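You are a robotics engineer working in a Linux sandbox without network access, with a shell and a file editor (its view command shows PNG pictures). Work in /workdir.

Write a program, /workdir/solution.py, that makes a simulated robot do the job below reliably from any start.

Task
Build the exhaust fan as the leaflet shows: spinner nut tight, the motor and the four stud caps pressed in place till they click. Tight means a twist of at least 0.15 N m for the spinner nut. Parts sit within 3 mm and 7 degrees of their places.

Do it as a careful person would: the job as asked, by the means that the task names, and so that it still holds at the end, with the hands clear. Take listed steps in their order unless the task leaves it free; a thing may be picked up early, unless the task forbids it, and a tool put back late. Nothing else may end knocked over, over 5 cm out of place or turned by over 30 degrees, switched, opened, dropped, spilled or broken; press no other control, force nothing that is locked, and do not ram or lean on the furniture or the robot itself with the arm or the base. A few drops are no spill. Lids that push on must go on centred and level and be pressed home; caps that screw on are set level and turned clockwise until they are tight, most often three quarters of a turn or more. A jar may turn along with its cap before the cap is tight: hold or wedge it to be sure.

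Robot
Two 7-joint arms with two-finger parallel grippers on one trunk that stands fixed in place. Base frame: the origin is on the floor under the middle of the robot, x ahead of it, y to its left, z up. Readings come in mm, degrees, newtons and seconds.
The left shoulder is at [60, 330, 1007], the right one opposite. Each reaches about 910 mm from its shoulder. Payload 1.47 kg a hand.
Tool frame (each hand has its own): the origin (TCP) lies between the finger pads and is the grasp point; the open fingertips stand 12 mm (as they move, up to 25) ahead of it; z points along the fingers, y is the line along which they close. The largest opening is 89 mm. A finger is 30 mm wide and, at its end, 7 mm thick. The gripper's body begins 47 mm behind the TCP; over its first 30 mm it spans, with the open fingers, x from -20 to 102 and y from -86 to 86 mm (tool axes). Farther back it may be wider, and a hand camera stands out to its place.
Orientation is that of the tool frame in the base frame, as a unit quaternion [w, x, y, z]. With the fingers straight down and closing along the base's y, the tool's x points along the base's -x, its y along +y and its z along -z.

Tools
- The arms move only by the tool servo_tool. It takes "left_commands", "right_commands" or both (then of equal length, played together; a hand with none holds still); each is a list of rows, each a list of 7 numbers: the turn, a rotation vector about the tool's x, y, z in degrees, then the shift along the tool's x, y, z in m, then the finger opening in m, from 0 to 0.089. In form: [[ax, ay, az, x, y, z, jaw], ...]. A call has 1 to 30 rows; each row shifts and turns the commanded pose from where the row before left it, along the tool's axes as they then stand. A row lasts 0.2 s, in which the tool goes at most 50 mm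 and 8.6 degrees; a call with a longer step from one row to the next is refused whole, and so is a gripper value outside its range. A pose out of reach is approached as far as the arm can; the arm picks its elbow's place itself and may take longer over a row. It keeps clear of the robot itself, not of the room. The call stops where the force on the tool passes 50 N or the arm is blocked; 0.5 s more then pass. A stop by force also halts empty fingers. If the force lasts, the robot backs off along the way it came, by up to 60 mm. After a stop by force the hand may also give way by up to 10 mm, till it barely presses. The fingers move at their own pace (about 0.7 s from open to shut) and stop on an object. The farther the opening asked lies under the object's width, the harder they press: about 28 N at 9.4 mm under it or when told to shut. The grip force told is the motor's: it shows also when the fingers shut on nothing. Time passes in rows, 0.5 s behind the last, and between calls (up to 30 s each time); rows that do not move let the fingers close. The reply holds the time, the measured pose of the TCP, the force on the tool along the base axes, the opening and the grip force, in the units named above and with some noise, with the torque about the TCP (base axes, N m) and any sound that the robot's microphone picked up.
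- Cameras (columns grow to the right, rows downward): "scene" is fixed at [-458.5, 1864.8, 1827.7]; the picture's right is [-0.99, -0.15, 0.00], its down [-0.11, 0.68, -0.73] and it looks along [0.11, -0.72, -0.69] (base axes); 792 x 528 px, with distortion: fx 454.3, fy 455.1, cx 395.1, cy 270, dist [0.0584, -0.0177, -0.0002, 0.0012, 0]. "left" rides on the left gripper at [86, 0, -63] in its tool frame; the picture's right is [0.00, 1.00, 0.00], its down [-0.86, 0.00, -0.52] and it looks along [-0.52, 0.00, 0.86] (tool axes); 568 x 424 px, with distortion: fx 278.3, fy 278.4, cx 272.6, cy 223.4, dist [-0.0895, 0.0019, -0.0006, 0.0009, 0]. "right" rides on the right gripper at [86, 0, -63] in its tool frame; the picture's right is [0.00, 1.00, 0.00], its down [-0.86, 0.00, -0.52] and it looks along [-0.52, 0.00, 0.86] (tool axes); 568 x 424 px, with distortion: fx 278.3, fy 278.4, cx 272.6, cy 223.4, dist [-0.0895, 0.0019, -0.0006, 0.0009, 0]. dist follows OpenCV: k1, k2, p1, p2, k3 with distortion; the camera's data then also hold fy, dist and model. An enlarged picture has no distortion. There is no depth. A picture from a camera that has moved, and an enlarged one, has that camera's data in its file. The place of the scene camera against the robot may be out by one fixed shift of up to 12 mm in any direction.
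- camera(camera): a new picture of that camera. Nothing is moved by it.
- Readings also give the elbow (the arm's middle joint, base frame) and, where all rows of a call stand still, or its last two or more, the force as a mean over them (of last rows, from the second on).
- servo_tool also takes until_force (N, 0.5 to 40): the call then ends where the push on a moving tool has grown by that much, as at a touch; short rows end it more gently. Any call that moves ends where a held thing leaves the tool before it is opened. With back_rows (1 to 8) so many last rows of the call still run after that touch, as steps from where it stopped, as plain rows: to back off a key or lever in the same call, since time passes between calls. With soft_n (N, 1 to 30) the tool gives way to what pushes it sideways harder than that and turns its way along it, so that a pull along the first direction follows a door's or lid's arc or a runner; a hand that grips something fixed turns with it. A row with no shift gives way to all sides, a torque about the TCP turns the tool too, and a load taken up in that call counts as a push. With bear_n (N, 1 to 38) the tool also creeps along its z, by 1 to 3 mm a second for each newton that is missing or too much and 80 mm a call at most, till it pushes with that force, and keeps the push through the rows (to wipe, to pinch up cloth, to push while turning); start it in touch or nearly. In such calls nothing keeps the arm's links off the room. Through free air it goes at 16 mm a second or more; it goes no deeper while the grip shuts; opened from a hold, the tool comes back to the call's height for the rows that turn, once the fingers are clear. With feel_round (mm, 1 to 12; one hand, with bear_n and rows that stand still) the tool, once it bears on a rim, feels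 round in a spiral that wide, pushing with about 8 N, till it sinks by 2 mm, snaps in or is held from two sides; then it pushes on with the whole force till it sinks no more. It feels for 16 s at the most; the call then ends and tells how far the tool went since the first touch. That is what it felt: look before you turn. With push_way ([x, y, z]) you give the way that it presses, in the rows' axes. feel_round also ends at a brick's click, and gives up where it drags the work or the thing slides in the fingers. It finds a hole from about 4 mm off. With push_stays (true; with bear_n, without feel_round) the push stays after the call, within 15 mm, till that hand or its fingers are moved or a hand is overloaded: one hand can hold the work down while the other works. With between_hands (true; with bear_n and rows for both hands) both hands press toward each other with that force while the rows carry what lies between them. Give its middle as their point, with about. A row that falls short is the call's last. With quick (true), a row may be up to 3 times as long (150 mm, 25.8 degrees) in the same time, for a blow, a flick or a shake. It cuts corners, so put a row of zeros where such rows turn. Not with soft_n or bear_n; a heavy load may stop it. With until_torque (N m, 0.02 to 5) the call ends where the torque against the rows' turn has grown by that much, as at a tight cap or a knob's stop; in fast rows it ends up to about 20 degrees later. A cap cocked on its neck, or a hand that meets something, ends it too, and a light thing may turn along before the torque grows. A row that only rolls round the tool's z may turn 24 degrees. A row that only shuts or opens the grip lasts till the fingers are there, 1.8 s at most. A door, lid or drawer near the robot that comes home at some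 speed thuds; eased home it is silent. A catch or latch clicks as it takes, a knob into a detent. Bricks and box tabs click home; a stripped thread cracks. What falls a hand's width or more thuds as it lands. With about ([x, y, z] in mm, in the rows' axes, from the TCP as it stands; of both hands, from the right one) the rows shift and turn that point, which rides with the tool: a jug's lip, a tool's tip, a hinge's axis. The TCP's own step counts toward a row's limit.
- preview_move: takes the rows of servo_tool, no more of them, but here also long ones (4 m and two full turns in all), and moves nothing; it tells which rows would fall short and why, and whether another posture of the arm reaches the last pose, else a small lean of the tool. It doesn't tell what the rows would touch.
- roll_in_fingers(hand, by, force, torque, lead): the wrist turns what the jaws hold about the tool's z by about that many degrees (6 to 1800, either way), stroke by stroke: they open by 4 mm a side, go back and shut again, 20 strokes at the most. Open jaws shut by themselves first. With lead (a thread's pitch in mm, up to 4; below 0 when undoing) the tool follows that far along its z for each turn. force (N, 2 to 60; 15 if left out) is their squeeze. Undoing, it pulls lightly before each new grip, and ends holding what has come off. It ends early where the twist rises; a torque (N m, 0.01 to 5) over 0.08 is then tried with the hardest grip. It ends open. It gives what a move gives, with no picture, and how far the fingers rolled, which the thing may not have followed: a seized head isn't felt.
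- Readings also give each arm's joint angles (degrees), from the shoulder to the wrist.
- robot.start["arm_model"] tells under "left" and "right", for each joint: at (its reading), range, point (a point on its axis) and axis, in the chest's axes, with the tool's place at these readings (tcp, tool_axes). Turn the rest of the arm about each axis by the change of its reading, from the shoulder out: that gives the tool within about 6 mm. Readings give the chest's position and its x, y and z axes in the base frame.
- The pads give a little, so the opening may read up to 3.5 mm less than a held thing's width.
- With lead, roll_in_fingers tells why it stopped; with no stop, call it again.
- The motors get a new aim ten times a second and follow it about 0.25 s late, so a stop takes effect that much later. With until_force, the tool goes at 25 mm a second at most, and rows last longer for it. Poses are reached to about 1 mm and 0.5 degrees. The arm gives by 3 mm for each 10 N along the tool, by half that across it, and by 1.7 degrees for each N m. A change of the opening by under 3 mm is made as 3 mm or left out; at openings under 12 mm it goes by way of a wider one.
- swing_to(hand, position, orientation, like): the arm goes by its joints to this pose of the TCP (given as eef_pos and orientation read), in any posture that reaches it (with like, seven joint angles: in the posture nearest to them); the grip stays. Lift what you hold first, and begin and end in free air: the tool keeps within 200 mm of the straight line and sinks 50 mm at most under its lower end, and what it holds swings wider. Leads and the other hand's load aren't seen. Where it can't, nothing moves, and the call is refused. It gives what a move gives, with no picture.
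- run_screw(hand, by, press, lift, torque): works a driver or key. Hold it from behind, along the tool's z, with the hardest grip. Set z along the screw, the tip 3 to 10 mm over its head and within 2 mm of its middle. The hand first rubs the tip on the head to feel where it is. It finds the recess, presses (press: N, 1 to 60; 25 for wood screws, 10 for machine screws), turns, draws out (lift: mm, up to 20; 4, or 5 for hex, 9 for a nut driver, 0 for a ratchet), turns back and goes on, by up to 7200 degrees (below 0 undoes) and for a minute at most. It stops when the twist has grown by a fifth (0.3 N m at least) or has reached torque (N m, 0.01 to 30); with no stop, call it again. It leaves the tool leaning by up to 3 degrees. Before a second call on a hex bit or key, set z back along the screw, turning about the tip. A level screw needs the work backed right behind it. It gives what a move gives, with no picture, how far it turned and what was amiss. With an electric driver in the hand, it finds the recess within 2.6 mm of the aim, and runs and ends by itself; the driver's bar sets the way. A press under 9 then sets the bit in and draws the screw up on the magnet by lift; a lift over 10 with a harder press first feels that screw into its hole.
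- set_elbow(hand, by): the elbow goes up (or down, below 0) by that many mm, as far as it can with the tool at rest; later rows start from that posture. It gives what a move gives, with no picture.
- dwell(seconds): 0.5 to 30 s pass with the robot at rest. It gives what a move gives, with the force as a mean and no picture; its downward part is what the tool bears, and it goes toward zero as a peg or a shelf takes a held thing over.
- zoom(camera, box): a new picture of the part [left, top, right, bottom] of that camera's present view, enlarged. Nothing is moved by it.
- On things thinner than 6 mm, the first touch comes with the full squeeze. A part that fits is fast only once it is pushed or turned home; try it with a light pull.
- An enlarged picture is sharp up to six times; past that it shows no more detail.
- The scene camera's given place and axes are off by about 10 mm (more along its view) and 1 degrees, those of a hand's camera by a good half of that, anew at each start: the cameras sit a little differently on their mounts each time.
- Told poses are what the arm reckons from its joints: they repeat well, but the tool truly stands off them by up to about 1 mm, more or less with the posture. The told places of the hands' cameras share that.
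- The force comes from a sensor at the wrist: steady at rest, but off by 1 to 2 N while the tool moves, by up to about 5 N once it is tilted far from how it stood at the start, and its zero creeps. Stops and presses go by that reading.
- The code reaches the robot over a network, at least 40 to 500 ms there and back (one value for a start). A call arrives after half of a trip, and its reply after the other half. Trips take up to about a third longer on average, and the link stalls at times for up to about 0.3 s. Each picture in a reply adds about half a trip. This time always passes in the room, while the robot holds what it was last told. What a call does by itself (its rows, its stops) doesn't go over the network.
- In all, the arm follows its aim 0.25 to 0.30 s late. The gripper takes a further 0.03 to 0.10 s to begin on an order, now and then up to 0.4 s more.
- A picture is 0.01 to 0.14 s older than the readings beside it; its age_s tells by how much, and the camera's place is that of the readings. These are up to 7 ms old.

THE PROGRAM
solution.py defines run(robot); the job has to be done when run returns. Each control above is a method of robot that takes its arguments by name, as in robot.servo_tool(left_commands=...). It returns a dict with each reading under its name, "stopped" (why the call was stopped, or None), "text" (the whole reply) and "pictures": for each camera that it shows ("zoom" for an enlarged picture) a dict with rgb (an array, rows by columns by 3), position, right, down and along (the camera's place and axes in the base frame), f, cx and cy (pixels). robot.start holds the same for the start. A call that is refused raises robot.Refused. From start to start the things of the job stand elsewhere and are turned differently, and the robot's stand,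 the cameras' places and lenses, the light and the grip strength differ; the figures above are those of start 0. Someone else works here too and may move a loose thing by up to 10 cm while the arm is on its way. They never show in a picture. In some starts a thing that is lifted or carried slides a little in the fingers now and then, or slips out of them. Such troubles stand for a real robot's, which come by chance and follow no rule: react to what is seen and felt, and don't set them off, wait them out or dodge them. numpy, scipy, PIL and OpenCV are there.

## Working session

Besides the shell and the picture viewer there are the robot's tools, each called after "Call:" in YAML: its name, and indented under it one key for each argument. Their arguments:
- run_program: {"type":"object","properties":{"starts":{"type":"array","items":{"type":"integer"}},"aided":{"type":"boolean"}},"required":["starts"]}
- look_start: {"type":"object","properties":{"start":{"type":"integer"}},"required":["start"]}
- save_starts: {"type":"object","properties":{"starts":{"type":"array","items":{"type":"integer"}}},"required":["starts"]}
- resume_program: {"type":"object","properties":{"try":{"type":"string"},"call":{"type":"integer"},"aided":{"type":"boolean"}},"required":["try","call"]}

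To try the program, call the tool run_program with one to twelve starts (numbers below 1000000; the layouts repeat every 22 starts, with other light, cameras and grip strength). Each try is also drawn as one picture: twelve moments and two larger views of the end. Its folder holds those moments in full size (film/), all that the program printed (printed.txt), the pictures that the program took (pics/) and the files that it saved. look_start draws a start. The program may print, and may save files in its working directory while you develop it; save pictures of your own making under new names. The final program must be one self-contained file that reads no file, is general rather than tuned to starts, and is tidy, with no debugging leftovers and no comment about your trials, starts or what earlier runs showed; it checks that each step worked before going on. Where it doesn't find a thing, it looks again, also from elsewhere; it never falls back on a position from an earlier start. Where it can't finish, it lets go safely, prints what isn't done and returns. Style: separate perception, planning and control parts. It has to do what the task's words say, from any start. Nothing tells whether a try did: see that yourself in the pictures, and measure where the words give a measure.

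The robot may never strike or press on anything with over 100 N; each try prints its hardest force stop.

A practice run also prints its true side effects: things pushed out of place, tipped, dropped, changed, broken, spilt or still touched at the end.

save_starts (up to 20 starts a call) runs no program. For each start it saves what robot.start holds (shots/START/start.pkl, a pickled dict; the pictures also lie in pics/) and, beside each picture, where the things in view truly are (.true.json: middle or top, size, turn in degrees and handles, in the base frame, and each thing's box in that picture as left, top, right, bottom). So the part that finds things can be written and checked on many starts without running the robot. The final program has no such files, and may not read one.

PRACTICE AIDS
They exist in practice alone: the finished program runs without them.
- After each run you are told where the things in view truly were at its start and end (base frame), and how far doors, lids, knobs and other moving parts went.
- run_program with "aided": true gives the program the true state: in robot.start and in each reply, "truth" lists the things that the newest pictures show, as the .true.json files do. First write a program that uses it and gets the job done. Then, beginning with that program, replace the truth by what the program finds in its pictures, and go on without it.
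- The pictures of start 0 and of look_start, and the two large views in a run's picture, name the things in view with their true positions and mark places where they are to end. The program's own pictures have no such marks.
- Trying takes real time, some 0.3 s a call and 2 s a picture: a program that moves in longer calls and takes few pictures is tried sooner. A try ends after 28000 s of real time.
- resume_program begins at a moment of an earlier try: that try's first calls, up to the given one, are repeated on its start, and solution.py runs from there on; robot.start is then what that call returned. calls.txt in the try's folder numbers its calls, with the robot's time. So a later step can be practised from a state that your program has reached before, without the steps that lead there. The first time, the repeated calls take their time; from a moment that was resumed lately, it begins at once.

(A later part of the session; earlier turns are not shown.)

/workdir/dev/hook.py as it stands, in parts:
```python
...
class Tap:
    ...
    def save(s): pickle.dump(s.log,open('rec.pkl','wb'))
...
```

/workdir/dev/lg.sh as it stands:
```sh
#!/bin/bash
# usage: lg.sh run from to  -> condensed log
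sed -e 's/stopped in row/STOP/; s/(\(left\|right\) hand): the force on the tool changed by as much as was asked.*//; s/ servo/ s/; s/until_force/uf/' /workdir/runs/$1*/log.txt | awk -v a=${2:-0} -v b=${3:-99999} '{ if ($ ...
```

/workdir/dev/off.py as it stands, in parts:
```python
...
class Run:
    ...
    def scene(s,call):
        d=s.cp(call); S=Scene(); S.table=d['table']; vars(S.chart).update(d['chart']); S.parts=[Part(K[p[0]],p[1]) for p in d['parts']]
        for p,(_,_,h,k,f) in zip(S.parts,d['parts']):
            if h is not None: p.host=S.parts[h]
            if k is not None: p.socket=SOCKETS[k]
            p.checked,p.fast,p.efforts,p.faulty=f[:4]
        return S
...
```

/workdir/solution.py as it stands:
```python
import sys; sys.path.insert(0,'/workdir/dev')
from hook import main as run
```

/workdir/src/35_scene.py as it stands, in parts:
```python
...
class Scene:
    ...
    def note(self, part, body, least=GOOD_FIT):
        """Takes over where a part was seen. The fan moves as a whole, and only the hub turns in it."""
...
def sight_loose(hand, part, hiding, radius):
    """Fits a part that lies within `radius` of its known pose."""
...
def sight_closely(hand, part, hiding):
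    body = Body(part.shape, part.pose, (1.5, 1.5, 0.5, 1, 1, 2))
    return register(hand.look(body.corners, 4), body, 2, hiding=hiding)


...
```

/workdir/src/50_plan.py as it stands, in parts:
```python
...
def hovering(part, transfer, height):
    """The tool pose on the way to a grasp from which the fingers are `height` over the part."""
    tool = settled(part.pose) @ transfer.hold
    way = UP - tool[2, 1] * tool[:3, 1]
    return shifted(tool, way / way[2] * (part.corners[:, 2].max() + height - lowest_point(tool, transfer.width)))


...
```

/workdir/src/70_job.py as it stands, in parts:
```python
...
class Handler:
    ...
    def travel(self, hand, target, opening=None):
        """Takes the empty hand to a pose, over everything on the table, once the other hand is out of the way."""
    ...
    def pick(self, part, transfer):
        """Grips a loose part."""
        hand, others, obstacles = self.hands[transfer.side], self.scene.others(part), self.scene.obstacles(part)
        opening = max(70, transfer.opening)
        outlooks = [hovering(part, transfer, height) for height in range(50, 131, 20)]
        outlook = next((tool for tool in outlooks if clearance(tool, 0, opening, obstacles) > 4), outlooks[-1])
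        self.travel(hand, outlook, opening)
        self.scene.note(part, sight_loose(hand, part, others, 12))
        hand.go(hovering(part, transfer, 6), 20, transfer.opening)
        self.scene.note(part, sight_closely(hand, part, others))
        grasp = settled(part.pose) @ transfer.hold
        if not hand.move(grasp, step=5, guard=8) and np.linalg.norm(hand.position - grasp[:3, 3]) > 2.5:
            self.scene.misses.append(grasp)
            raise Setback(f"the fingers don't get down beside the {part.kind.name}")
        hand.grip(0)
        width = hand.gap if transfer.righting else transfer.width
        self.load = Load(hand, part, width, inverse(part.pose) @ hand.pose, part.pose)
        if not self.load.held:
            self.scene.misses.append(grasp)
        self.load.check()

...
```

```bash
cd /workdir; W=230 bash dev/lg.sh 037_start52 395 441; ls runs/037_start45 | grep -E "o040[0-9]"; W=220 bash dev/lg.sh 037_start45 400 406 all; ls runs/037_start45/ | grep -v "^o0\|^cp_"; cat runs/037_start45/printed.txt | tail
```

```text
       SEE closely nut 0.79 [525.67, 2.18, 738.92] yaw -75.3 lean 0.8 d [0.4, 0.2, -0.1, 0.0, -0.0, 0.1]
       SEE held nut 0.75 [680.99, 158.94, 822.09] yaw -57.7 lean 0.3 d [0.2, -0.4, -0.2, 0.1, 0.1, 0.0]
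       SEE fit_host hub 0.85 [709.94, 152.46, 767.09] yaw -87.8 lean 0.7 d [-0.3, -0.2, -0.5, -0.4, 0.6, 0.0]
 407  692.6 l s 4 {'uf': 6} [709.1, 152.2, 825.4] h-12.7 t0.7 F [0.1, 0.6, -0.2] M [-0.06, -0.01, -0.01] g 27.2 STOP 4 
INSERT spinner nut in ahead -0.20 left 0.42 up 6.6 heading -13
       SEE fit_host frame 0.92 [709.72, 152.25, 738.73] yaw -86.9 lean 0.3 d [-0.2, -0.2, 0.1, -0.3, 0.2, -0.0]
       SEE fit_seated nut 0.57 [708.63, 153.08, 794.47] yaw -57.8 lean 3.5 d [-1.1, 0.8, 5.7, -1.4, -3.3, 0.0]
INSPECTED spinner nut 5.7
 420  761.3 l roll_ 0 {'by': 720, 'force': 20, 'torque': 0.22, 'lead': 1.0} [708.8, 152.7, 827.7] h254.9 t1.1 F [0.1, 0.4, -0.2] M [-0.06, 0.02, -0.01] g 41.2 fingers rolled: 720.0 | strokes: 5
 421  816.8 l roll_ 0 {'by': 720, 'force': 20, 'torque': 0.22, 'lead': 1.0} [708.3, 153.6, 829.5] h255.1 t1.3 F [-0.1, 0.1, -0.2] M [-0.01, -0.03, 0.0] g 40.8 fingers rolled: 720.0 | strokes: 5
 422  835.1 l roll_ 0 {'by': 720, 'force': 20, 'torque': 0.22, 'lead': 1.0} [708.9, 154.5, 832.6] h14.7 t0.9 F [-0.4, 0.1, 0.4] M [-0.02, -0.01, 0.0] g 0.0 fingers rolled: 60.0 | strokes: 1 | stopped: the grip shut on nothing
       SEE fit_host frame 0.87 [709.25, 154.02, 738.44] yaw -87.0 lean 0.3 d [-0.5, 1.8, -0.3, -0.3, 0.2, -0.0]
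       SEE fit_seated nut 0.90 [709.18, 154.54, 789.91] yaw -59.0 lean 0.9 d [-0.1, 0.5, 1.5, -0.4, 0.8, -1.2]
INSPECTED spinner nut 1.5
 432  850.6 l s 3 {'bear_n': 3} [708.6, 153.9, 819.9] h-15.2 t0.0 F [-1.0, 3.3, 4.2] M [0.04, 0.04, 0.02] g 27.5 
 433  853.4 l s 9 {'bear_n': 4, 'until_torque': 0.1} [709.3, 154.4, 820.1] h255.0 t0.3 F [-1.7, 3.7, 4.5] M [0.12, -0.08, 0.03] g 27.5 
 435  900.3 l roll_ 0 {'by': 720, 'force': 20, 'torque': 0.22, 'lead': 1.0} [708.4, 154.0, 823.0] h8.0 t1.0 F [0.3, -0.1, -0.1] M [0.04, 0.03, 0.01] g 41.2 fingers rolled: 466.0 | strokes: 5 | stopped: the twist at the wrist rose 
       SEE fit_host frame 0.91 [709.22, 154.66, 738.35] yaw -87.0 lean 0.3 d [-0.0, 0.6, -0.1, -0.3, 0.2, -0.1]
       SEE fit_seated nut 0.91 [709.21, 155.12, 788.37] yaw -57.6 lean 0.9 d [-0.0, 0.5, 0.0, -0.5, 0.8, 0.3]
INSPECTED spinner nut 0.0
CHECKPOINT guard 441
PICK left guard [747. 437. 741.] lean 0 cost 0.4 tilt 5 width 28 
o0402_097_loose_guard.jpg
o0404_098_closely_guard.jpg
 400  679.5 l s 1  [711.3, 117.4, 872.9] h-18.3 t5.0 F [-0.3, -0.5, 0.2] M [0.09, -0.03, 0.0] g 89.0 
CHECKPOINT guard 400
PICK left guard [723. 374. 743.] lean 0 cost 0.3 tilt 5 width 28 
 401  681.7 l s 7  [717.9, 375.6, 883.4] h-0.1 t5.0 F [-0.1, -0.6, -0.1] M [0.09, 0.0, 0.0] g 69.4 
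       SEE loose guard 0.90 [722.5, 373.92, 743.8] yaw -89.8 lean 0.3 d [-0.0, -0.1, 0.5, -0.0, 0.2, 0.2]
 403  683.9 l s 3  [719.5, 374.9, 839.0] h0.3 t5.0 F [-0.1, -1.1, -0.1] M [0.17, 0.01, -0.01] g 39.7 
       SEE closely guard 0.48 [723.89, 373.02, 743.68] yaw -89.8 lean 0.8 d [1.4, -0.9, -0.1, 0.2, 0.4, -0.0]
SETBACK in pick the guard is not seen where it should be
SETBACK in complete the guard is not seen where it should be
 405  685.1 l s 2  [719.1, 374.8, 880.4] h0.3 t5.2 F [-0.1, -0.5, 0.2] M [0.08, 0.02, -0.01] g 39.7 
 406  686.3 l s 3  [658.1, 357.5, 959.5] h0.2 t20.1 F [-0.1, -1.0, 0.3] M [0.16, 0.03, 0.03] g 39.7 
calls.txt
film
film.png
log.txt
pics
printed.txt
rec.pkl
solution.py
Looking again: the guard is not seen where it should be.
The fan is built.
```

```bash
cd /workdir; grep -h "closely guard" runs/03[5-7]*/log.txt runs/02[6-8]*/log.txt | awk '{print $4}' | sort -n | tr '\n' ' '; echo; python - <<'EOF'
from PIL import Image
import glob
fs=sorted(glob.glob('/workdir/runs/037_start45/o*closely_guard.jpg'))+sorted(glob.glob('/workdir/runs/037_start45/o*loose_guard.jpg'))
ims=[Image.open(f) for f in fs]; print(fs,[i.size for i in ims])
w,h=ims[0].size
W=Image.new('RGB',(w*2,h*2))
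for k,i in enumerate(ims[:4]): W.paste(i,(k%2*w,k//2*h))
W.save('/tmp/v.png')
EOF
```

```text
0.43 0.48 0.75 0.75 0.75 0.77 0.78 0.78 0.78 0.80 0.80 0.81 0.81 0.81 0.82 0.82 0.82 0.82 0.82 0.83 0.83 0.83 0.83 0.84 0.84 0.84 0.84 0.85 0.85 0.85 0.85 0.86 0.88 0.89 0.90 0.91 
['/workdir/runs/037_start45/o0404_098_closely_guard.jpg', '/workdir/runs/037_start45/o0438_106_closely_guard.jpg', '/workdir/runs/037_start45/o0402_097_loose_guard.jpg', '/workdir/runs/037_start45/o0436_105_loose_guard.jpg'] [(568, 421), (568, 421), (568, 421), (568, 421)]
```

View /tmp/v.png

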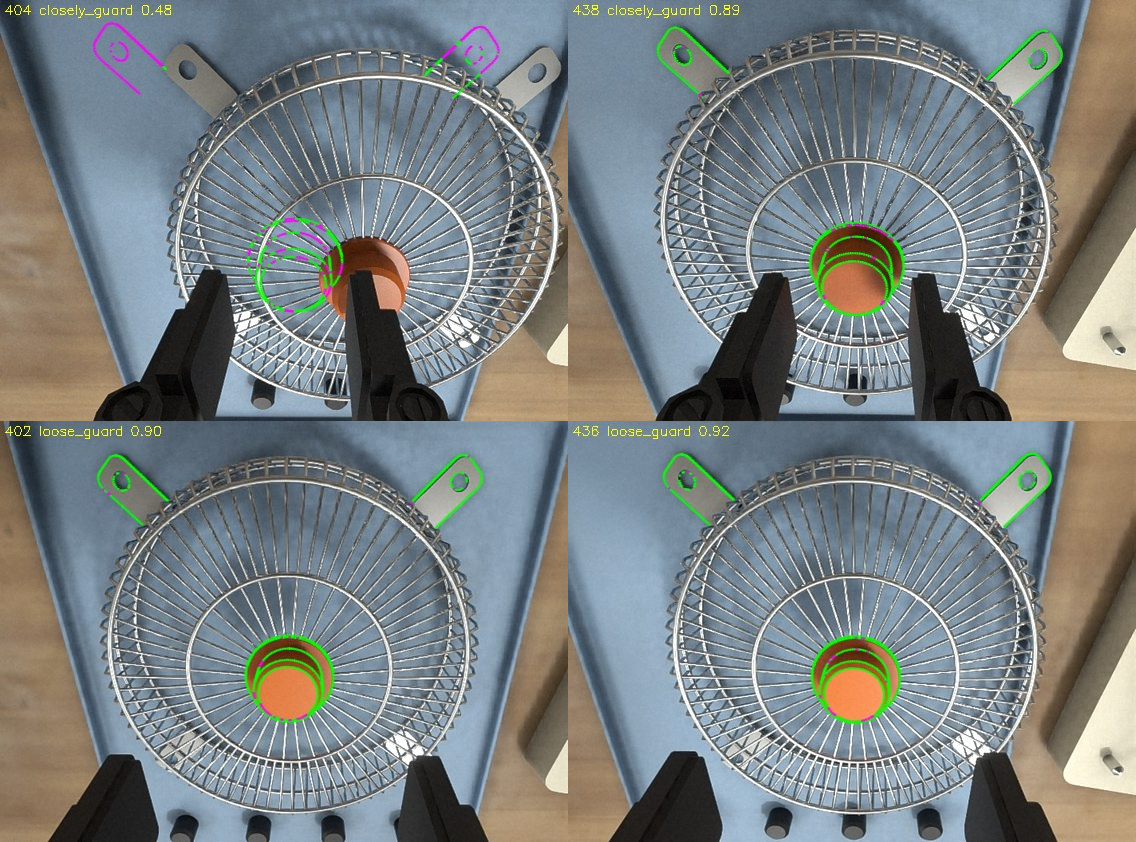

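```bash
cd /workdir; python - <<'EOF'
import glob,collections,numpy as np
D=collections.defaultdict(list); H=collections.defaultdict(list)
for f in sorted(glob.glob('runs/02[6-9]*/log.txt')+glob.glob('runs/03*/log.txt')):
    last=None
    for l in open(f):
        w=l.split()
        if len(w)>3 and w[0]=='SEE':
            if w[1] in('loose',): last=float(w[3])
            if w[1]=='best_lean' and last is not None: last=max(last,float(w[3]))
            if w[1]=='closely' and last is not None: D[w[2]].append((round(float(w[3])-last,2),last,f[5:-8]))
            if w[1]=='held': H[w[2]].append(float(w[3]))
for k,v in D.items():
    v.sort(); print(k,len(v),'median',v[len(v)//2][0],v[:7])
for k,v in H.items(): print('held',k,len(v),np.sort(v)[:10],np.median(v))
EOF
```

```text
motor 42 median 0.0 [(-0.11, 0.84, '037_start46'), (-0.1, 0.84, '032_start2'), (-0.07, 0.79, '037_start44'), (-0.06, 0.79, '037_start49'), (-0.03, 0.74, '033_start3'), (-0.03, 0.81, '037_start53'), (-0.03, 0.9, '037_start45')]
hub 45 median 0.01 [(-0.12, 0.67, '035_start7'), (-0.07, 0.94, '035_start7'), (-0.06, 0.95, '035_start7'), (-0.05, 0.96, '035_start7'), (-0.04, 0.95, '035_start7'), (-0.02, 0.94, '035_start7'), (-0.01, 0.76, '033_start4')]
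vane 134 median 0.03 [(-0.14, 0.98, '037_start48'), (-0.14, 0.99, '037_start48'), (-0.13, 0.98, '037_start47'), (-0.12, 0.97, '037_start46'), (-0.12, 0.98, '037_start48'), (-0.11, 0.98, '035_start8'), (-0.1, 0.95, '033_start4')]
nut 35 median -0.01 [(-0.24, 0.85, '036_start10'), (-0.09, 0.84, '033_start4'), (-0.06, 0.85, '037_start52'), (-0.05, 0.81, '035_start8'), (-0.04, 0.79, '037_start50'), (-0.03, 0.82, '037_start46'), (-0.03, 0.82, '037_start52')]
guard 16 median -0.06 [(-0.42, 0.9, '037_start45'), (-0.1, 0.85, '037_start49'), (-0.1, 0.9, '037_start51'), (-0.08, 0.9, '037_start46'), (-0.07, 0.9, '037_start47'), (-0.07, 0.91, '033_start3'), (-0.07, 0.92, '037_start53')]
cap 70 median -0.03 [(-0.21, 0.86, '037_start47'), (-0.2, 0.9, '037_start54'), (-0.19, 0.9, '037_start46'), (-0.18, 0.92, '037_start50'), (-0.17, 0.89, '037_start48'), (-0.17, 0.89, '037_start53'), (-0.17, 0.92, '037_start44')]
held motor 87 [0.76 0.76 0.76 0.78 0.78 0.78 0.79 0.79 0.8  0.8 ] 0.83
held hub 162 [0.49 0.53 0.56 0.73 0.74 0.74 0.75 0.75 0.75 0.75] 0.8
held vane 345 [0.47 0.52 0.57 0.57 0.57 0.58 0.58 0.59 0.59 0.6 ] 0.86
held nut 68 [0.67 0.68 0.69 0.69 0.69 0.7  0.71 0.71 0.71 0.71] 0.75
held guard 66 [0.5  0.51 0.55 0.6  0.72 0.72 0.76 0.77 0.77 0.78] 0.805
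held cap 113 [0.41 0.49 0.51 0.51 0.52 0.54 0.57 0.57 0.58 0.58] 0.75
```

```bash
cd /workdir; grep -E "SEE (loose|closely|best_lean|[a-z_]*) guard" runs/03[0-6]*/log.txt | grep -v "held\|seated" | cut -c1-150; grep -n "closely guard 0.43" -B8 -A8 runs/0[23]*/log.txt | cut -c1-190
```

```text
runs/032_start1/log.txt:       SEE fit_upright guard 0.58 [716.6, 367.37, 745.23] yaw 89.7 lean 9.7 d [-6.4, -5.5, 0.5, -6.4, 7.6, -0.4]
runs/032_start1/log.txt:       SEE fit_upright guard 0.56 [723.17, 365.22, 744.59] yaw 0.5 lean 9.3 d [0.6, -7.7, -0.3, -9.1, -0.4, 0.3]
runs/032_start1/log.txt:       SEE fit_upright guard 0.57 [716.78, 367.35, 744.41] yaw -0.4 lean 9.3 d [-6.0, -5.4, -0.5, -6.2, 7.3, -0.5]
runs/032_start1/log.txt:       SEE fit_upright guard 0.58 [715.55, 372.91, 745.77] yaw 89.3 lean 8.2 d [-7.4, 0.0, 0.8, -0.1, 8.7, -0.8]
runs/032_start2/log.txt:       SEE fit_upright guard 0.61 [734.24, 326.01, 744.69] yaw 2.0 lean 8.6 d [-0.1, 0.1, 0.5, 5.9, 6.7, -0.0]
runs/032_start2/log.txt:       SEE fit_upright guard 0.59 [734.5, 326.03, 744.63] yaw 2.0 lean 8.7 d [-0.2, 0.1, 0.8, 6.0, 6.8, -0.0]
runs/032_start2/log.txt:       SEE fit_upright guard 0.59 [734.5, 325.59, 744.37] yaw 2.0 lean 8.7 d [-0.1, 0.1, 0.4, 5.9, 6.7, -0.0]
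runs/032_start2/log.txt:       SEE fit_upright guard 0.59 [734.38, 325.88, 744.4] yaw 2.0 lean 8.7 d [-0.0, 0.1, 0.3, 5.9, 6.7, 0.0]
runs/032_start2/log.txt:       SEE fit_upright guard 0.58 [734.49, 325.82, 744.37] yaw 2.0 lean 8.7 d [-0.1, 0.1, 0.5, 5.9, 6.8, 0.0]
runs/032_start2/log.txt:       SEE fit_upright guard 0.59 [734.44, 325.8, 744.46] yaw 2.0 lean 8.5 d [-0.1, 0.0, 0.5, 5.8, 6.6, -0.0]
runs/032_start2/log.txt:       SEE fit_upright guard 0.58 [734.45, 325.86, 744.27] yaw 2.0 lean 8.5 d [-0.2, 0.1, 0.5, 5.8, 6.6, -0.0]
runs/032_start2/log.txt:       SEE fit_upright guard 0.60 [734.47, 325.99, 744.45] yaw 2.0 lean 8.7 d [-0.2, 0.1, 0.6, 5.9, 6.8, -0.0]
runs/033_start3/log.txt:       SEE loose guard 0.91 [723.44, 323.93, 744.45] yaw -90.0 lean 0.2 d [-0.3, -0.4, -0.6, 0.2, 0.5, 0.0]
runs/033_start3/log.txt:       SEE closely guard 0.84 [723.32, 324.39, 744.38] yaw -90.1 lean 0.2 d [-0.1, 0.5, -0.1, 0.1, -0.1, -0.1]
runs/033_start3/log.txt:       SEE loose guard 0.91 [702.29, 177.43, 770.96] yaw -94.1 lean 17.8 d [-0.4, -0.2, -0.4, 0.3, 0.3, -0.2]
runs/033_start3/log.txt:       SEE closely guard 0.91 [702.04, 177.69, 771.0] yaw -94.2 lean 17.8 d [-0.2, 0.3, 0.0, 0.1, 0.1, -0.0]
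runs/035_start8/log.txt:       SEE loose guard 0.88 [747.96, 438.01, 744.27] yaw -84.1 lean 0.1 d [0.3, -0.0, 0.1, -0.3, 0.1, 0.5]
runs/035_start8/log.txt:       SEE closely guard 0.86 [748.06, 437.74, 744.2] yaw -84.2 lean 0.2 d [0.1, -0.3, -0.1, -0.0, 0.0, -0.0]
runs/035_start8/log.txt:       SEE loose guard 0.88 [709.74, 186.13, 779.49] yaw -85.0 lean 11.0 d [-0.3, -0.1, 1.2, -0.2, 0.6, -0.2]
runs/035_start8/log.txt:       SEE closely guard 0.88 [709.83, 186.05, 779.44] yaw -85.1 lean 10.9 d [0.1, -0.1, -0.1, 0.1, 0.0, -0.1]
runs/028_start4/log.txt-366-CHECKPOINT dropped 315
runs/028_start4/log.txt-367-LANDED spinner nut [592.0, -29.0, 760.0] tilt 20 [742.0, 779.0] from [555.  -1. 804.]
runs/028_start4/log.txt-368- 316  402.1 l servo 1  [627.6, -67.3, 952.0] h0.0 t30.9 F [-0.4, 0.0, -0.1] M [0.03, -0.07, 0.02] g 88.9 
runs/028_start4/log.txt-369-CHECKPOINT guard 316
runs/028_start4/log.txt-370-PICK left guard [749. 427. 744.] lean 0 cost 0.4 tilt 5 50.5 0.0
runs/028_start4/log.txt-371- 317  405.3 l servo13  [747.7, 426.4, 883.3] h2.2 t5.2 F [-0.4, -0.4, 0.0] M [0.04, -0.06, 0.02] g 69.8 
runs/028_start4/log.txt-372-       SEE standing guard 0.83 [748.3, 427.81, 744.11] yaw -87.4 lean 0.3 d [-1.1, 1.0, 0.1, -0.1, 0.6, 0.3]
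runs/028_start4/log.txt-373- 319  407.2 l servo 3  [744.6, 427.1, 840.2] h2.8 t4.8 F [-0.1, -0.2, -0.1] M [0.05, -0.01, 0.02] g 40.2 
runs/028_start4/log.txt:374:       SEE closely guard 0.43 [747.71, 428.9, 744.16] yaw -86.9 lean 0.4 d [-0.6, 1.1, 0.0, -0.4, -0.3, 0.5]
runs/028_start4/log.txt-375-SETBACK in pick the guard is not seen where it should be
runs/028_start4/log.txt-376-SETBACK in complete the guard is not seen where it should be
runs/028_start4/log.txt-377-SKIP guard the guard is not seen where it should be
runs/028_start4/log.txt-378- 321  408.5 l servo 2  [744.7, 427.2, 879.5] h2.8 t4.8 F [0.1, -0.6, -0.5] M [0.09, 0.0, 0.02] g 40.2 
runs/028_start4/log.txt-379- 322  410.2 l servo 4  [657.4, 355.6, 960.6] h-0.2 t20.0 F [0.0, -0.5, -0.2] M [0.08, -0.02, 0.05] g 40.2 
runs/028_start4/log.txt-380- 323  411.4 l servo 3  [658.4, 248.6, 960.0] h0.1 t19.9 F [-0.3, 0.7, -0.9] M [-0.06, -0.09, -0.02] g 40.2 
runs/028_start4/log.txt-381- 324  412.7 l swing 0 {'position': [660.0, 356.40000000000003, 960.0], 'orientation': [0.0, 0.9848077530122081, 0.0, 0.17364817766693033], 'like': [0, 15, 0, 105,
runs/028_start4/log.txt-382-PICK left stud cap [620. 346. 744.] lean 0 cost 2.2 tilt 20 2.5 0
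```

```bash
cd /workdir; python - <<'EOF'
p='src/70_job.py'; s=open(p).read()
a="""        self.travel(hand, outlook, opening)
        self.scene.note(part, sight_loose(hand, part, others, 12))
        hand.go(hovering(part, transfer, 6), 20, transfer.opening)
        self.scene.note(part, sight_closely(hand, part, others))
"""
b="""        least = CLEAR_FIT if part.kind is GUARD else GOOD_FIT   # its wires lend edges to any outline
        self.travel(hand, outlook, opening)
        self.scene.note(part, sight_loose(hand, part, others, 12), least)
        hand.go(hovering(part, transfer, 6), 20, transfer.opening)
        self.scene.note(part, sight_closely(hand, part, others), least)
"""
assert a in s; open(p,'w').write(s.replace(a,b))
p='src/20_shapes.py'; s=open(p).read(); open(p,'w').write(s.rstrip('\n')+'\n')
EOF
cat src/*.py > solution.py; python dev/lint.py; python - <<'EOF'
import re
s=open('/workdir/solution.py').read()
print(len(s.splitlines()), 'triple blanks:',len(re.findall(r'\n\n\n\n',s)), max(map(len,s.splitlines())))
for m in re.finditer(r'\n(\n*)# =====+\n# [A-Z].*',s): print(len(m.group(1)),m.group(0).split('\n')[-1])
print(re.findall(r'open\(|pickle|truth|/workdir|print\(.*',s))
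EOF
cp solution.py dev/final_v2.py
```

```text
undefined []
unused []
unused attrs set()
2085 triple blanks: 0 119
2 # Geometry
2 # The robot's build
2 # Perception: shapes
2 # Perception: fitting shapes to pictures
2 # Perception: what is known of the scene, and close looks at it
2 # Perception: finding things from above
2 # Planning
2 # Control: one hand and its camera
2 # Control: moving about, looking around and handling parts
2 # Control: building the fan
['print(f"Looking again: {setback}.")', 'print(f"The robot refused a move: {refusal}")', 'print(f"Not done: {\', \'.join(unfinished)}." if unfinished else "The fan is built.")']
```

Call:
run_program:
  starts: [55,56,57,58,59,60,61,62,63,64,65]

```text
start 55: the program ran to its end; ended at 961 s after 588 calls; force stops 0; side effects: none; picture: runs/038_start55/film.png
truly, at the start (base frame, mm): exhaust fan frame middle [722.0, 66.0, 762.0], turned -104.0 degrees; blade hub middle [782.0, -243.0, 755.0], turned -90.0 degrees; orange fan vane middle [590.0, -146.0, 753.0], turned -90.0 degrees; orange fan vane middle [590.0, -246.0, 753.0], turned -90.0 degrees; orange fan vane middle [652.0, -146.0, 753.0], turned -90.0 degrees; orange fan vane middle [652.0, -246.0, 753.0], turned -90.0 degrees; orange fan vane middle [714.0, -146.0, 753.0], turned -90.0 degrees; wire guard middle [732.0, 331.0, 776.0], turned -94.0 degrees; square motor middle [782.0, -137.0, 772.0], turned -90.0 degrees; spinner nut middle [714.0, -243.0, 753.0], turned -90.0 degrees; stud cap middle [606.0, 416.0, 751.0], turned -94.0 degrees; stud cap middle [602.0, 366.0, 751.0], turned -94.0 degrees; stud cap middle [599.0, 317.0, 751.0], turned -94.0 degrees; stud cap middle [595.0, 267.0, 751.0], turned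 -94.0 degrees; vane tray middle [690.0, -195.0, 747.0], turned -90.0 degrees; guard tray middle [700.0, 334.0, 746.0], turned -94.0 degrees
truly, at the end (base frame, mm): exhaust fan frame middle [692.0, 78.0, 762.0], turned -103.0 degrees; blade hub middle [692.0, 78.0, 780.0], turned -104.0 degrees; orange fan vane middle [681.0, 36.0, 782.0], turned -104.0 degrees; orange fan vane middle [725.0, 105.0, 782.0], turned 40.0 degrees; orange fan vane middle [728.0, 55.0, 782.0], turned -32.0 degrees; orange fan vane middle [649.0, 75.0, 782.0], turned -176.0 degrees; orange fan vane middle [676.0, 118.0, 782.0], turned 112.0 degrees; wire guard middle [692.0, 77.0, 798.0], turned -103.0 degrees; square motor middle [692.0, 78.0, 772.0], turned -103.0 degrees; spinner nut middle [692.0, 78.0, 800.0], turned -79.0 degrees; stud cap middle [599.0, 21.0, 776.0], turned -94.0 degrees; stud cap middle [634.0, 171.0, 776.0], turned -142.0 degrees; stud cap middle [784.0, 135.0, 776.0], turned -78.0 degrees; stud cap middle [749.0, -15.0, 776.0], turned -153.0 degrees; guard tray middle [700.0, 334.0, 746.0], turned -94.0 degrees; vane tray middle [689.0, -196.0, 747.0], turned -90.0 degrees
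The fan is built.

start 56: the program ran to its end; ended at 973 s after 581 calls; force stops 0; side effects: none; picture: runs/038_start56/film.png
truly, at the start (base frame, mm): exhaust fan frame middle [705.0, 153.0, 762.0], turned -92.0 degrees; blade hub middle [790.0, -152.0, 755.0], turned -89.0 degrees; orange fan vane middle [597.0, -59.0, 753.0], turned -89.0 degrees; orange fan vane middle [599.0, -159.0, 753.0], turned -89.0 degrees; orange fan vane middle [659.0, -58.0, 753.0], turned -89.0 degrees; orange fan vane middle [661.0, -158.0, 753.0], turned -89.0 degrees; orange fan vane middle [721.0, -57.0, 753.0], turned -89.0 degrees; wire guard middle [724.0, 411.0, 776.0], turned -95.0 degrees; square motor middle [789.0, -46.0, 772.0], turned -89.0 degrees; spinner nut middle [722.0, -153.0, 753.0], turned -89.0 degrees; stud cap middle [599.0, 497.0, 751.0], turned -95.0 degrees; stud cap middle [595.0, 447.0, 751.0], turned -95.0 degrees; stud cap middle [591.0, 397.0, 751.0], turned -95.0 degrees; stud cap middle [586.0, 348.0, 751.0], turned -95.0 degrees
truly, at the end (base frame, mm): exhaust fan frame middle [705.0, 154.0, 762.0], turned -92.0 degrees; blade hub middle [706.0, 154.0, 780.0], turned -94.0 degrees; orange fan vane middle [703.0, 111.0, 782.0], turned -94.0 degrees; orange fan vane middle [733.0, 187.0, 782.0], turned 50.0 degrees; orange fan vane middle [746.0, 138.0, 782.0], turned -23.0 degrees; orange fan vane middle [664.0, 144.0, 782.0], turned -166.0 degrees; orange fan vane middle [683.0, 190.0, 782.0], turned 122.0 degrees; wire guard middle [705.0, 153.0, 798.0], turned -92.0 degrees; square motor middle [705.0, 154.0, 772.0], turned -92.0 degrees; spinner nut middle [705.0, 154.0, 800.0], turned -84.0 degrees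; stud cap middle [626.0, 80.0, 776.0], turned -79.0 degrees; stud cap middle [631.0, 234.0, 776.0], turned -142.0 degrees; stud cap middle [785.0, 228.0, 776.0], turned -78.0 degrees; stud cap middle [779.0, 74.0, 776.0], turned -135.0 degrees; guard tray middle [692.0, 414.0, 746.0], turned -95.0 degrees; vane tray middle [697.0, -106.0, 747.0], turned -89.0 degrees
The fan is built.

start 57: the program ran to its end; ended at 1042 s after 593 calls; force stops 0; side effects: none; picture: runs/038_start57/film.png
truly, at the start (base frame, mm): exhaust fan frame middle [703.0, 68.0, 762.0], turned -81.0 degrees; blade hub middle [779.0, -259.0, 755.0], turned -95.0 degrees; orange fan vane middle [597.0, -147.0, 753.0], turned -95.0 degrees; orange fan vane middle [588.0, -246.0, 753.0], turned -95.0 degrees; orange fan vane middle [658.0, -152.0, 753.0], turned -95.0 degrees; orange fan vane middle [650.0, -252.0, 753.0], turned -95.0 degrees; orange fan vane middle [720.0, -157.0, 753.0], turned -95.0 degrees; wire guard middle [724.0, 321.0, 776.0], turned -90.0 degrees; square motor middle [789.0, -154.0, 772.0], turned -95.0 degrees; spinner nut middle [712.0, -254.0, 753.0], turned -95.0 degrees; stud cap middle [592.0, 397.0, 751.0], turned -90.0 degrees; stud cap middle [592.0, 347.0, 751.0], turned -90.0 degrees; stud cap middle [592.0, 297.0, 751.0], turned -90.0 degrees; stud cap middle [591.0, 247.0, 751.0], turned -90.0 degrees; vane tray middle [692.0, -204.0, 747.0], turned -95.0 degrees
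truly, at the end (base frame, mm): exhaust fan frame middle [689.0, 73.0, 762.0], turned -82.0 degrees; blade hub middle [689.0, 73.0, 780.0], turned -85.0 degrees; orange fan vane middle [693.0, 30.0, 782.0], turned -84.0 degrees; orange fan vane middle [711.0, 110.0, 782.0], turned 59.0 degrees; orange fan vane middle [731.0, 64.0, 782.0], turned -12.0 degrees; orange fan vane middle [650.0, 56.0, 782.0], turned -156.0 degrees; orange fan vane middle [660.0, 105.0, 782.0], turned 132.0 degrees; wire guard middle [689.0, 74.0, 798.0], turned -82.0 degrees; square motor middle [689.0, 73.0, 772.0], turned -81.0 degrees; spinner nut middle [689.0, 73.0, 800.0], turned -80.0 degrees; stud cap middle [601.0, 138.0, 776.0], turned -115.0 degrees; stud cap middle [776.0, 9.0, 776.0], turned -139.0 degrees; stud cap middle [754.0, 161.0, 776.0], turned -57.0 degrees; stud cap middle [624.0, -14.0, 776.0], turned -35.0 degrees; guard tray middle [692.0, 322.0, 746.0], turned -90.0 degrees; vane tray middle [692.0, -204.0, 747.0], turned -95.0 degrees
The fan is built.

start 58: the program ran to its end; ended at 981 s after 582 calls; force stops 0; side effects: none; picture: runs/038_start58/film.png
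truly, at the start (base frame, mm): exhaust fan frame middle [740.0, 126.0, 762.0], turned -95.0 degrees; blade hub middle [801.0, -198.0, 755.0], turned -90.0 degrees; orange fan vane middle [608.0, -103.0, 753.0], turned -90.0 degrees; orange fan vane middle [609.0, -203.0, 753.0], turned -90.0 degrees; orange fan vane middle [670.0, -102.0, 753.0], turned -90.0 degrees; orange fan vane middle [671.0, -202.0, 753.0], turned -90.0 degrees; orange fan vane middle [732.0, -102.0, 753.0], turned -90.0 degrees; wire guard middle [725.0, 386.0, 776.0], turned -88.0 degrees; square motor middle [800.0, -92.0, 772.0], turned -90.0 degrees; spinner nut middle [733.0, -199.0, 753.0], turned -90.0 degrees; stud cap middle [591.0, 457.0, 751.0], turned -88.0 degrees; stud cap middle [593.0, 407.0, 751.0], turned -88.0 degrees; stud cap middle [594.0, 357.0, 751.0], turned -88.0 degrees; stud cap middle [596.0, 307.0, 751.0], turned -88.0 degrees; vane tray middle [708.0, -151.0, 747.0], turned -90.0 degrees
truly, at the end (base frame, mm): exhaust fan frame middle [711.0, 136.0, 762.0], turned -94.0 degrees; blade hub middle [711.0, 136.0, 780.0], turned -95.0 degrees; orange fan vane middle [708.0, 93.0, 782.0], turned -95.0 degrees; orange fan vane middle [739.0, 169.0, 782.0], turned 49.0 degrees; orange fan vane middle [751.0, 120.0, 782.0], turned -23.0 degrees; orange fan vane middle [669.0, 126.0, 782.0], turned -167.0 degrees; orange fan vane middle [689.0, 173.0, 782.0], turned 121.0 degrees; wire guard middle [712.0, 136.0, 798.0], turned -94.0 degrees; square motor middle [711.0, 136.0, 772.0], turned -94.0 degrees; spinner nut middle [711.0, 136.0, 800.0], turned -70.0 degrees; stud cap middle [629.0, 65.0, 776.0], turned -74.0 degrees; stud cap middle [639.0, 218.0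, 776.0], turned -131.0 degrees; stud cap middle [782.0, 54.0, 776.0], turned -138.0 degrees; stud cap middle [793.0, 208.0, 776.0], turned -50.0 degrees; guard tray middle [693.0, 385.0, 746.0], turned -88.0 degrees; vane tray middle [708.0, -151.0, 747.0], turned -90.0 degrees
The fan is built.

start 59: the program ran to its end; ended at 965 s after 577 calls; force stops 0; side effects: none; picture: runs/038_start59/film.png
truly, at the start (base frame, mm): exhaust fan frame middle [735.0, 73.0, 762.0], turned -83.0 degrees; blade hub middle [791.0, -261.0, 755.0], turned -97.0 degrees; orange fan vane middle [613.0, -141.0, 753.0], turned -97.0 degrees; orange fan vane middle [601.0, -240.0, 753.0], turned -97.0 degrees; orange fan vane middle [675.0, -149.0, 753.0], turned -97.0 degrees; orange fan vane middle [662.0, -248.0, 753.0], turned -97.0 degrees; orange fan vane middle [736.0, -157.0, 753.0], turned -97.0 degrees; wire guard middle [734.0, 328.0, 776.0], turned -94.0 degrees; square motor middle [804.0, -156.0, 772.0], turned -97.0 degrees; spinner nut middle [724.0, -252.0, 753.0], turned -97.0 degrees; stud cap middle [607.0, 412.0, 751.0], turned -94.0 degrees; stud cap middle [604.0, 362.0, 751.0], turned -94.0 degrees; stud cap middle [600.0, 312.0, 751.0], turned -94.0 degrees; stud cap middle [597.0, 262.0, 751.0], turned -94.0 degrees; vane tray middle [706.0, -202.0, 747.0], turned -97.0 degrees; guard tray middle [702.0, 330.0, 746.0], turned -94.0 degrees
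truly, at the end (base frame, mm): exhaust fan frame middle [697.0, 88.0, 762.0], turned -83.0 degrees; blade hub middle [697.0, 88.0, 780.0], turned -84.0 degrees; orange fan vane middle [702.0, 45.0, 782.0], turned -84.0 degrees; orange fan vane middle [719.0, 125.0, 782.0], turned 60.0 degrees; orange fan vane middle [740.0, 79.0, 782.0], turned -12.0 degrees; orange fan vane middle [668.0, 120.0, 782.0], turned 132.0 degrees; orange fan vane middle [658.0, 71.0, 782.0], turned -156.0 degrees; wire guard middle [698.0, 88.0, 798.0], turned -83.0 degrees; square motor middle [697.0, 88.0, 772.0], turned -83.0 degrees; spinner nut middle [697.0, 88.0, 800.0], turned -78.0 degrees; stud cap middle [629.0, 3.0, 776.0], turned -63.0 degrees; stud cap middle [612.0, 156.0, 776.0], turned -109.0 degrees; stud cap middle [782.0, 21.0, 776.0], turned -140.0 degrees; stud cap middle [765.0, 174.0, 776.0], turned -38.0 degrees; guard tray middle [702.0, 330.0, 746.0], turned -94.0 degrees; vane tray middle [706.0, -202.0, 747.0], turned -97.0 degrees
The fan is built.

start 60: the program ran to its end; ended at 1004 s after 612 calls; force stops 0; side effects: none; picture: runs/038_start60/film.png
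truly, at the start (base frame, mm): exhaust fan frame middle [724.0, 23.0, 762.0], turned -81.0 degrees; blade hub middle [780.0, -304.0, 755.0], turned -96.0 degrees; orange fan vane middle [599.0, -189.0, 753.0], turned -96.0 degrees; orange fan vane middle [589.0, -289.0, 753.0], turned -96.0 degrees; orange fan vane middle [660.0, -195.0, 753.0], turned -96.0 degrees; orange fan vane middle [650.0, -295.0, 753.0], turned -96.0 degrees; orange fan vane middle [722.0, -202.0, 753.0], turned -96.0 degrees; wire guard middle [722.0, 275.0, 776.0], turned -90.0 degrees; square motor middle [790.0, -199.0, 772.0], turned -96.0 degrees; spinner nut middle [712.0, -298.0, 753.0], turned -96.0 degrees; stud cap middle [590.0, 350.0, 751.0], turned -90.0 degrees; stud cap middle [590.0, 300.0, 751.0], turned -90.0 degrees; stud cap middle [590.0, 250.0, 751.0], turned -90.0 degrees; stud cap middle [590.0, 200.0, 751.0], turned -90.0 degrees; guard tray middle [690.0, 275.0, 746.0], turned -90.0 degrees; vane tray middle [693.0, -247.0, 747.0], turned -96.0 degrees
truly, at the end (base frame, mm): exhaust fan frame middle [682.0, 37.0, 762.0], turned -81.0 degrees; blade hub middle [682.0, 36.0, 780.0], turned -84.0 degrees; orange fan vane middle [687.0, -7.0, 782.0], turned -84.0 degrees; orange fan vane middle [704.0, 73.0, 782.0], turned 60.0 degrees; orange fan vane middle [724.0, 27.0, 782.0], turned -12.0 degrees; orange fan vane middle [643.0, 18.0, 782.0], turned -156.0 degrees; orange fan vane middle [653.0, 68.0, 782.0], turned 132.0 degrees; wire guard middle [682.0, 37.0, 798.0], turned -81.0 degrees; square motor middle [682.0, 37.0, 772.0], turned -81.0 degrees; spinner nut middle [682.0, 37.0, 800.0], turned -82.0 degrees; stud cap middle [770.0, -27.0, 776.0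], turned -129.0 degrees; stud cap middle [746.0, 125.0, 776.0], turned -54.0 degrees; stud cap middle [594.0, 101.0, 776.0], turned -99.0 degrees; stud cap middle [618.0, -52.0, 776.0], turned -25.0 degrees; guard tray middle [690.0, 275.0, 746.0], turned -90.0 degrees; vane tray middle [692.0, -248.0, 747.0], turned -96.0 degrees
The fan is built.

start 61: the program ran to its end; ended at 961 s after 627 calls; force stops 0; side effects: none; picture: runs/038_start61/film.png
truly, at the start (base frame, mm): exhaust fan frame middle [699.0, 30.0, 762.0], turned -86.0 degrees; blade hub middle [782.0, -290.0, 755.0], turned -90.0 degrees; orange fan vane middle [590.0, -195.0, 753.0], turned -90.0 degrees; orange fan vane middle [590.0, -295.0, 753.0], turned -90.0 degrees; orange fan vane middle [652.0, -194.0, 753.0], turned -90.0 degrees; orange fan vane middle [652.0, -294.0, 753.0], turned -90.0 degrees; orange fan vane middle [714.0, -194.0, 753.0], turned -90.0 degrees; wire guard middle [740.0, 280.0, 776.0], turned -95.0 degrees; square motor middle [782.0, -184.0, 772.0], turned -90.0 degrees; spinner nut middle [714.0, -291.0, 753.0], turned -90.0 degrees; stud cap middle [615.0, 366.0, 751.0], turned -95.0 degrees; stud cap middle [611.0, 316.0, 751.0], turned -95.0 degrees; stud cap middle [607.0, 266.0, 751.0], turned -95.0 degrees; stud cap middle [603.0, 216.0, 751.0], turned -95.0 degrees; vane tray middle [690.0, -243.0, 747.0], turned -90.0 degrees
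truly, at the end (base frame, mm): exhaust fan frame middle [676.0, 41.0, 762.0], turned -86.0 degrees; blade hub middle [676.0, 41.0, 780.0], turned -88.0 degrees; orange fan vane middle [677.0, -2.0, 782.0], turned -88.0 degrees; orange fan vane middle [700.0, 76.0, 782.0], turned 56.0 degrees; orange fan vane middle [717.0, 29.0, 782.0], turned -16.0 degrees; orange fan vane middle [635.0, 26.0, 782.0], turned -160.0 degrees; orange fan vane middle [649.0, 75.0, 782.0], turned 128.0 degrees; wire guard middle [675.0, 41.0, 798.0], turned -87.0 degrees; square motor middle [676.0, 41.0, 772.0], turned -87.0 degrees; spinner nut middle [676.0, 41.0, 800.0], turned -68.0 degrees; stud cap middle [604.0, -41.0, 776.0], turned -67.0 degrees; stud cap middle [748.0, 123.0, 776.0], turned -63.0 degrees; stud cap middle [757.0, -31.0, 776.0], turned -113.0 degrees; stud cap middle [594.0, 113.0, 776.0], turned -113.0 degrees; guard tray middle [708.0, 283.0, 746.0], turned -95.0 degrees; vane tray middle [689.0, -245.0, 747.0], turned -89.0 degrees
The fan is built.

start 62: the program ran to its end; ended at 1004 s after 596 calls; force stops 0; side effects: none; picture: runs/038_start62/film.png
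truly, at the start (base frame, mm): exhaust fan frame middle [721.0, 50.0, 762.0], turned -86.0 degrees; blade hub middle [795.0, -240.0, 755.0], turned -85.0 degrees; orange fan vane middle [596.0, -160.0, 753.0], turned -85.0 degrees; orange fan vane middle [604.0, -260.0, 753.0], turned -85.0 degrees; orange fan vane middle [658.0, -155.0, 753.0], turned -85.0 degrees; orange fan vane middle [666.0, -255.0, 753.0], turned -85.0 degrees; orange fan vane middle [719.0, -150.0, 753.0], turned -85.0 degrees; wire guard middle [740.0, 329.0, 776.0], turned -98.0 degrees; square motor middle [786.0, -135.0, 772.0], turned -85.0 degrees; spinner nut middle [727.0, -246.0, 753.0], turned -85.0 degrees; stud cap middle [620.0, 423.0, 751.0], turned -98.0 degrees; stud cap middle [613.0, 373.0, 751.0], turned -98.0 degrees; stud cap middle [606.0, 324.0, 751.0], turned -98.0 degrees; stud cap middle [599.0, 274.0, 751.0], turned -98.0 degrees; guard tray middle [709.0, 334.0, 746.0], turned -98.0 degrees
truly, at the end (base frame, mm): exhaust fan frame middle [685.0, 68.0, 762.0], turned -86.0 degrees; blade hub middle [685.0, 67.0, 780.0], turned -84.0 degrees; orange fan vane middle [690.0, 25.0, 782.0], turned -83.0 degrees; orange fan vane middle [706.0, 105.0, 782.0], turned 61.0 degrees; orange fan vane middle [727.0, 59.0, 782.0], turned -11.0 degrees; orange fan vane middle [646.0, 49.0, 782.0], turned -155.0 degrees; orange fan vane middle [656.0, 99.0, 782.0], turned 133.0 degrees; wire guard middle [685.0, 67.0, 798.0], turned -86.0 degrees; square motor middle [685.0, 68.0, 772.0], turned -86.0 degrees; spinner nut middle [685.0, 68.0, 800.0], turned -64.0 degrees; stud cap middle [614.0, -15.0, 776.0], turned -63.0 degrees; stud cap middle [602.0, 139.0, 776.0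], turned -133.0 degrees; stud cap middle [756.0, 150.0, 776.0], turned -67.0 degrees; stud cap middle [767.0, -3.0, 776.0], turned -130.0 degrees; guard tray middle [709.0, 334.0, 746.0], turned -98.0 degrees; vane tray middle [699.0, -201.0, 747.0], turned -85.0 degrees
The fan is built.

start 63: the program ran to its end; ended at 916 s after 567 calls; force stops 0; side effects: none; picture: runs/038_start63/film.png
truly, at the start (base frame, mm): exhaust fan frame middle [703.0, 103.0, 762.0], turned -90.0 degrees; blade hub middle [782.0, -193.0, 755.0], turned -90.0 degrees; orange fan vane middle [590.0, -96.0, 753.0], turned -90.0 degrees; orange fan vane middle [590.0, -196.0, 753.0], turned -90.0 degrees; orange fan vane middle [652.0, -96.0, 753.0], turned -90.0 degrees; orange fan vane middle [652.0, -196.0, 753.0], turned -90.0 degrees; orange fan vane middle [714.0, -96.0, 753.0], turned -90.0 degrees; wire guard middle [736.0, 355.0, 776.0], turned -86.0 degrees; square motor middle [782.0, -87.0, 772.0], turned -90.0 degrees; spinner nut middle [714.0, -193.0, 753.0], turned -90.0 degrees; stud cap middle [599.0, 421.0, 751.0], turned -86.0 degrees; stud cap middle [602.0, 371.0, 751.0], turned -86.0 degrees; stud cap middle [605.0, 322.0, 751.0], turned -86.0 degrees; stud cap middle [608.0, 272.0, 751.0], turned -86.0 degrees; guard tray middle [704.0, 353.0, 746.0], turned -86.0 degrees; vane tray middle [690.0, -145.0, 747.0], turned -90.0 degrees
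truly, at the end (base frame, mm): exhaust fan frame middle [703.0, 104.0, 762.0], turned -90.0 degrees; blade hub middle [703.0, 104.0, 780.0], turned -91.0 degrees; orange fan vane middle [702.0, 61.0, 782.0], turned -91.0 degrees; orange fan vane middle [729.0, 138.0, 782.0], turned 53.0 degrees; orange fan vane middle [744.0, 90.0, 782.0], turned -19.0 degrees; orange fan vane middle [662.0, 91.0, 782.0], turned -163.0 degrees; orange fan vane middle [678.0, 139.0, 782.0], turned 125.0 degrees; wire guard middle [703.0, 104.0, 798.0], turned -90.0 degrees; square motor middle [703.0, 104.0, 772.0], turned -90.0 degrees; spinner nut middle [703.0, 104.0, 800.0], turned -81.0 degrees; stud cap middle [625.0, 180.0, 776.0], turned -133.0 degrees; stud cap middle [780.0, 27.0, 776.0], turned -151.0 degrees; stud cap middle [779.0, 181.0, 776.0], turned -57.0 degrees; stud cap middle [626.0, 26.0, 776.0], turned -43.0 degrees; guard tray middle [704.0, 353.0, 746.0], turned -86.0 degrees; vane tray middle [689.0, -145.0, 747.0], turned -90.0 degrees
The fan is built.

start 64: the program ran to its end; ended at 1028 s after 616 calls; force stops 0; side effects: none; picture: runs/038_start64/film.png
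truly, at the start (base frame, mm): exhaust fan frame middle [696.0, 70.0, 762.0], turned -88.0 degrees; blade hub middle [788.0, -255.0, 755.0], turned -94.0 degrees; orange fan vane middle [604.0, -144.0, 753.0], turned -94.0 degrees; orange fan vane middle [597.0, -244.0, 753.0], turned -94.0 degrees; orange fan vane middle [666.0, -149.0, 753.0], turned -94.0 degrees; orange fan vane middle [659.0, -248.0, 753.0], turned -94.0 degrees; orange fan vane middle [728.0, -153.0, 753.0], turned -94.0 degrees; wire guard middle [740.0, 326.0, 776.0], turned -93.0 degrees; square motor middle [796.0, -149.0, 772.0], turned -94.0 degrees; spinner nut middle [721.0, -250.0, 753.0], turned -94.0 degrees; stud cap middle [612.0, 407.0, 751.0], turned -93.0 degrees; stud cap middle [610.0, 357.0, 751.0], turned -93.0 degrees; stud cap middle [607.0, 307.0, 751.0], turned -93.0 degrees; stud cap middle [605.0, 258.0, 751.0], turned -93.0 degrees; vane tray middle [700.0, -200.0, 747.0], turned -94.0 degrees; guard tray middle [709.0, 328.0, 746.0], turned -93.0 degrees
truly, at the end (base frame, mm): exhaust fan frame middle [696.0, 70.0, 762.0], turned -88.0 degrees; blade hub middle [696.0, 70.0, 780.0], turned -90.0 degrees; orange fan vane middle [696.0, 27.0, 782.0], turned -90.0 degrees; orange fan vane middle [721.0, 105.0, 782.0], turned 54.0 degrees; orange fan vane middle [737.0, 57.0, 782.0], turned -18.0 degrees; orange fan vane middle [655.0, 56.0, 782.0], turned -162.0 degrees; orange fan vane middle [670.0, 104.0, 782.0], turned 126.0 degrees; wire guard middle [697.0, 70.0, 798.0], turned -88.0 degrees; square motor middle [696.0, 70.0, 772.0], turned -88.0 degrees; spinner nut middle [696.0, 70.0, 800.0], turned -76.0 degrees; stud cap middle [622.0, -10.0,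 776.0], turned -71.0 degrees; stud cap middle [616.0, 144.0, 776.0], turned -126.0 degrees; stud cap middle [776.0, -4.0, 776.0], turned -136.0 degrees; stud cap middle [770.0, 150.0, 776.0], turned -60.0 degrees; guard tray middle [709.0, 328.0, 746.0], turned -93.0 degrees; vane tray middle [700.0, -200.0, 747.0], turned -94.0 degrees
Looking again: the motor is not seen where it should be.
The fan is built.

start 65: the program ran to its end; ended at 956 s after 588 calls; force stops 0; side effects: none; picture: runs/038_start65/film.png
truly, at the start (base frame, mm): exhaust fan frame middle [706.0, 82.0, 762.0], turned -93.0 degrees; blade hub middle [782.0, -243.0, 755.0], turned -90.0 degrees; orange fan vane middle [590.0, -146.0, 753.0], turned -90.0 degrees; orange fan vane middle [590.0, -246.0, 753.0], turned -90.0 degrees; orange fan vane middle [652.0, -146.0, 753.0], turned -90.0 degrees; orange fan vane middle [652.0, -246.0, 753.0], turned -90.0 degrees; orange fan vane middle [714.0, -146.0, 753.0], turned -90.0 degrees; wire guard middle [734.0, 335.0, 776.0], turned -85.0 degrees; square motor middle [782.0, -137.0, 772.0], turned -90.0 degrees; spinner nut middle [714.0, -243.0, 753.0], turned -90.0 degrees; stud cap middle [596.0, 399.0, 751.0], turned -85.0 degrees; stud cap middle [600.0, 349.0, 751.0], turned -85.0 degrees; stud cap middle [605.0, 299.0, 751.0], turned -85.0 degrees; stud cap middle [609.0, 249.0, 751.0], turned -85.0 degrees; vane tray middle [690.0, -195.0, 747.0], turned -90.0 degrees
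truly, at the end (base frame, mm): exhaust fan frame middle [692.0, 86.0, 762.0], turned -94.0 degrees; blade hub middle [692.0, 86.0, 780.0], turned -96.0 degrees; orange fan vane middle [688.0, 43.0, 782.0], turned -95.0 degrees; orange fan vane middle [721.0, 118.0, 782.0], turned 49.0 degrees; orange fan vane middle [732.0, 68.0, 782.0], turned -23.0 degrees; orange fan vane middle [650.0, 76.0, 782.0], turned -167.0 degrees; orange fan vane middle [670.0, 123.0, 782.0], turned 121.0 degrees; wire guard middle [693.0, 85.0, 798.0], turned -94.0 degrees; square motor middle [692.0, 86.0, 772.0], turned -94.0 degrees; spinner nut middle [692.0, 86.0, 800.0], turned -40.0 degrees; stud cap middle [764.0, 3.0, 776.0], turned -137.0 degrees; stud cap middle [774.0, 157.0, 776.0], turned -43.0 degrees; stud cap middle [621.0, 168.0, 776.0], turned -118.0 degrees; stud cap middle [610.0, 14.0, 776.0], turned -48.0 degrees; guard tray middle [702.0, 333.0, 746.0], turned -85.0 degrees; vane tray middle [689.0, -197.0, 747.0], turned -89.0 degrees
The fan is built.
```

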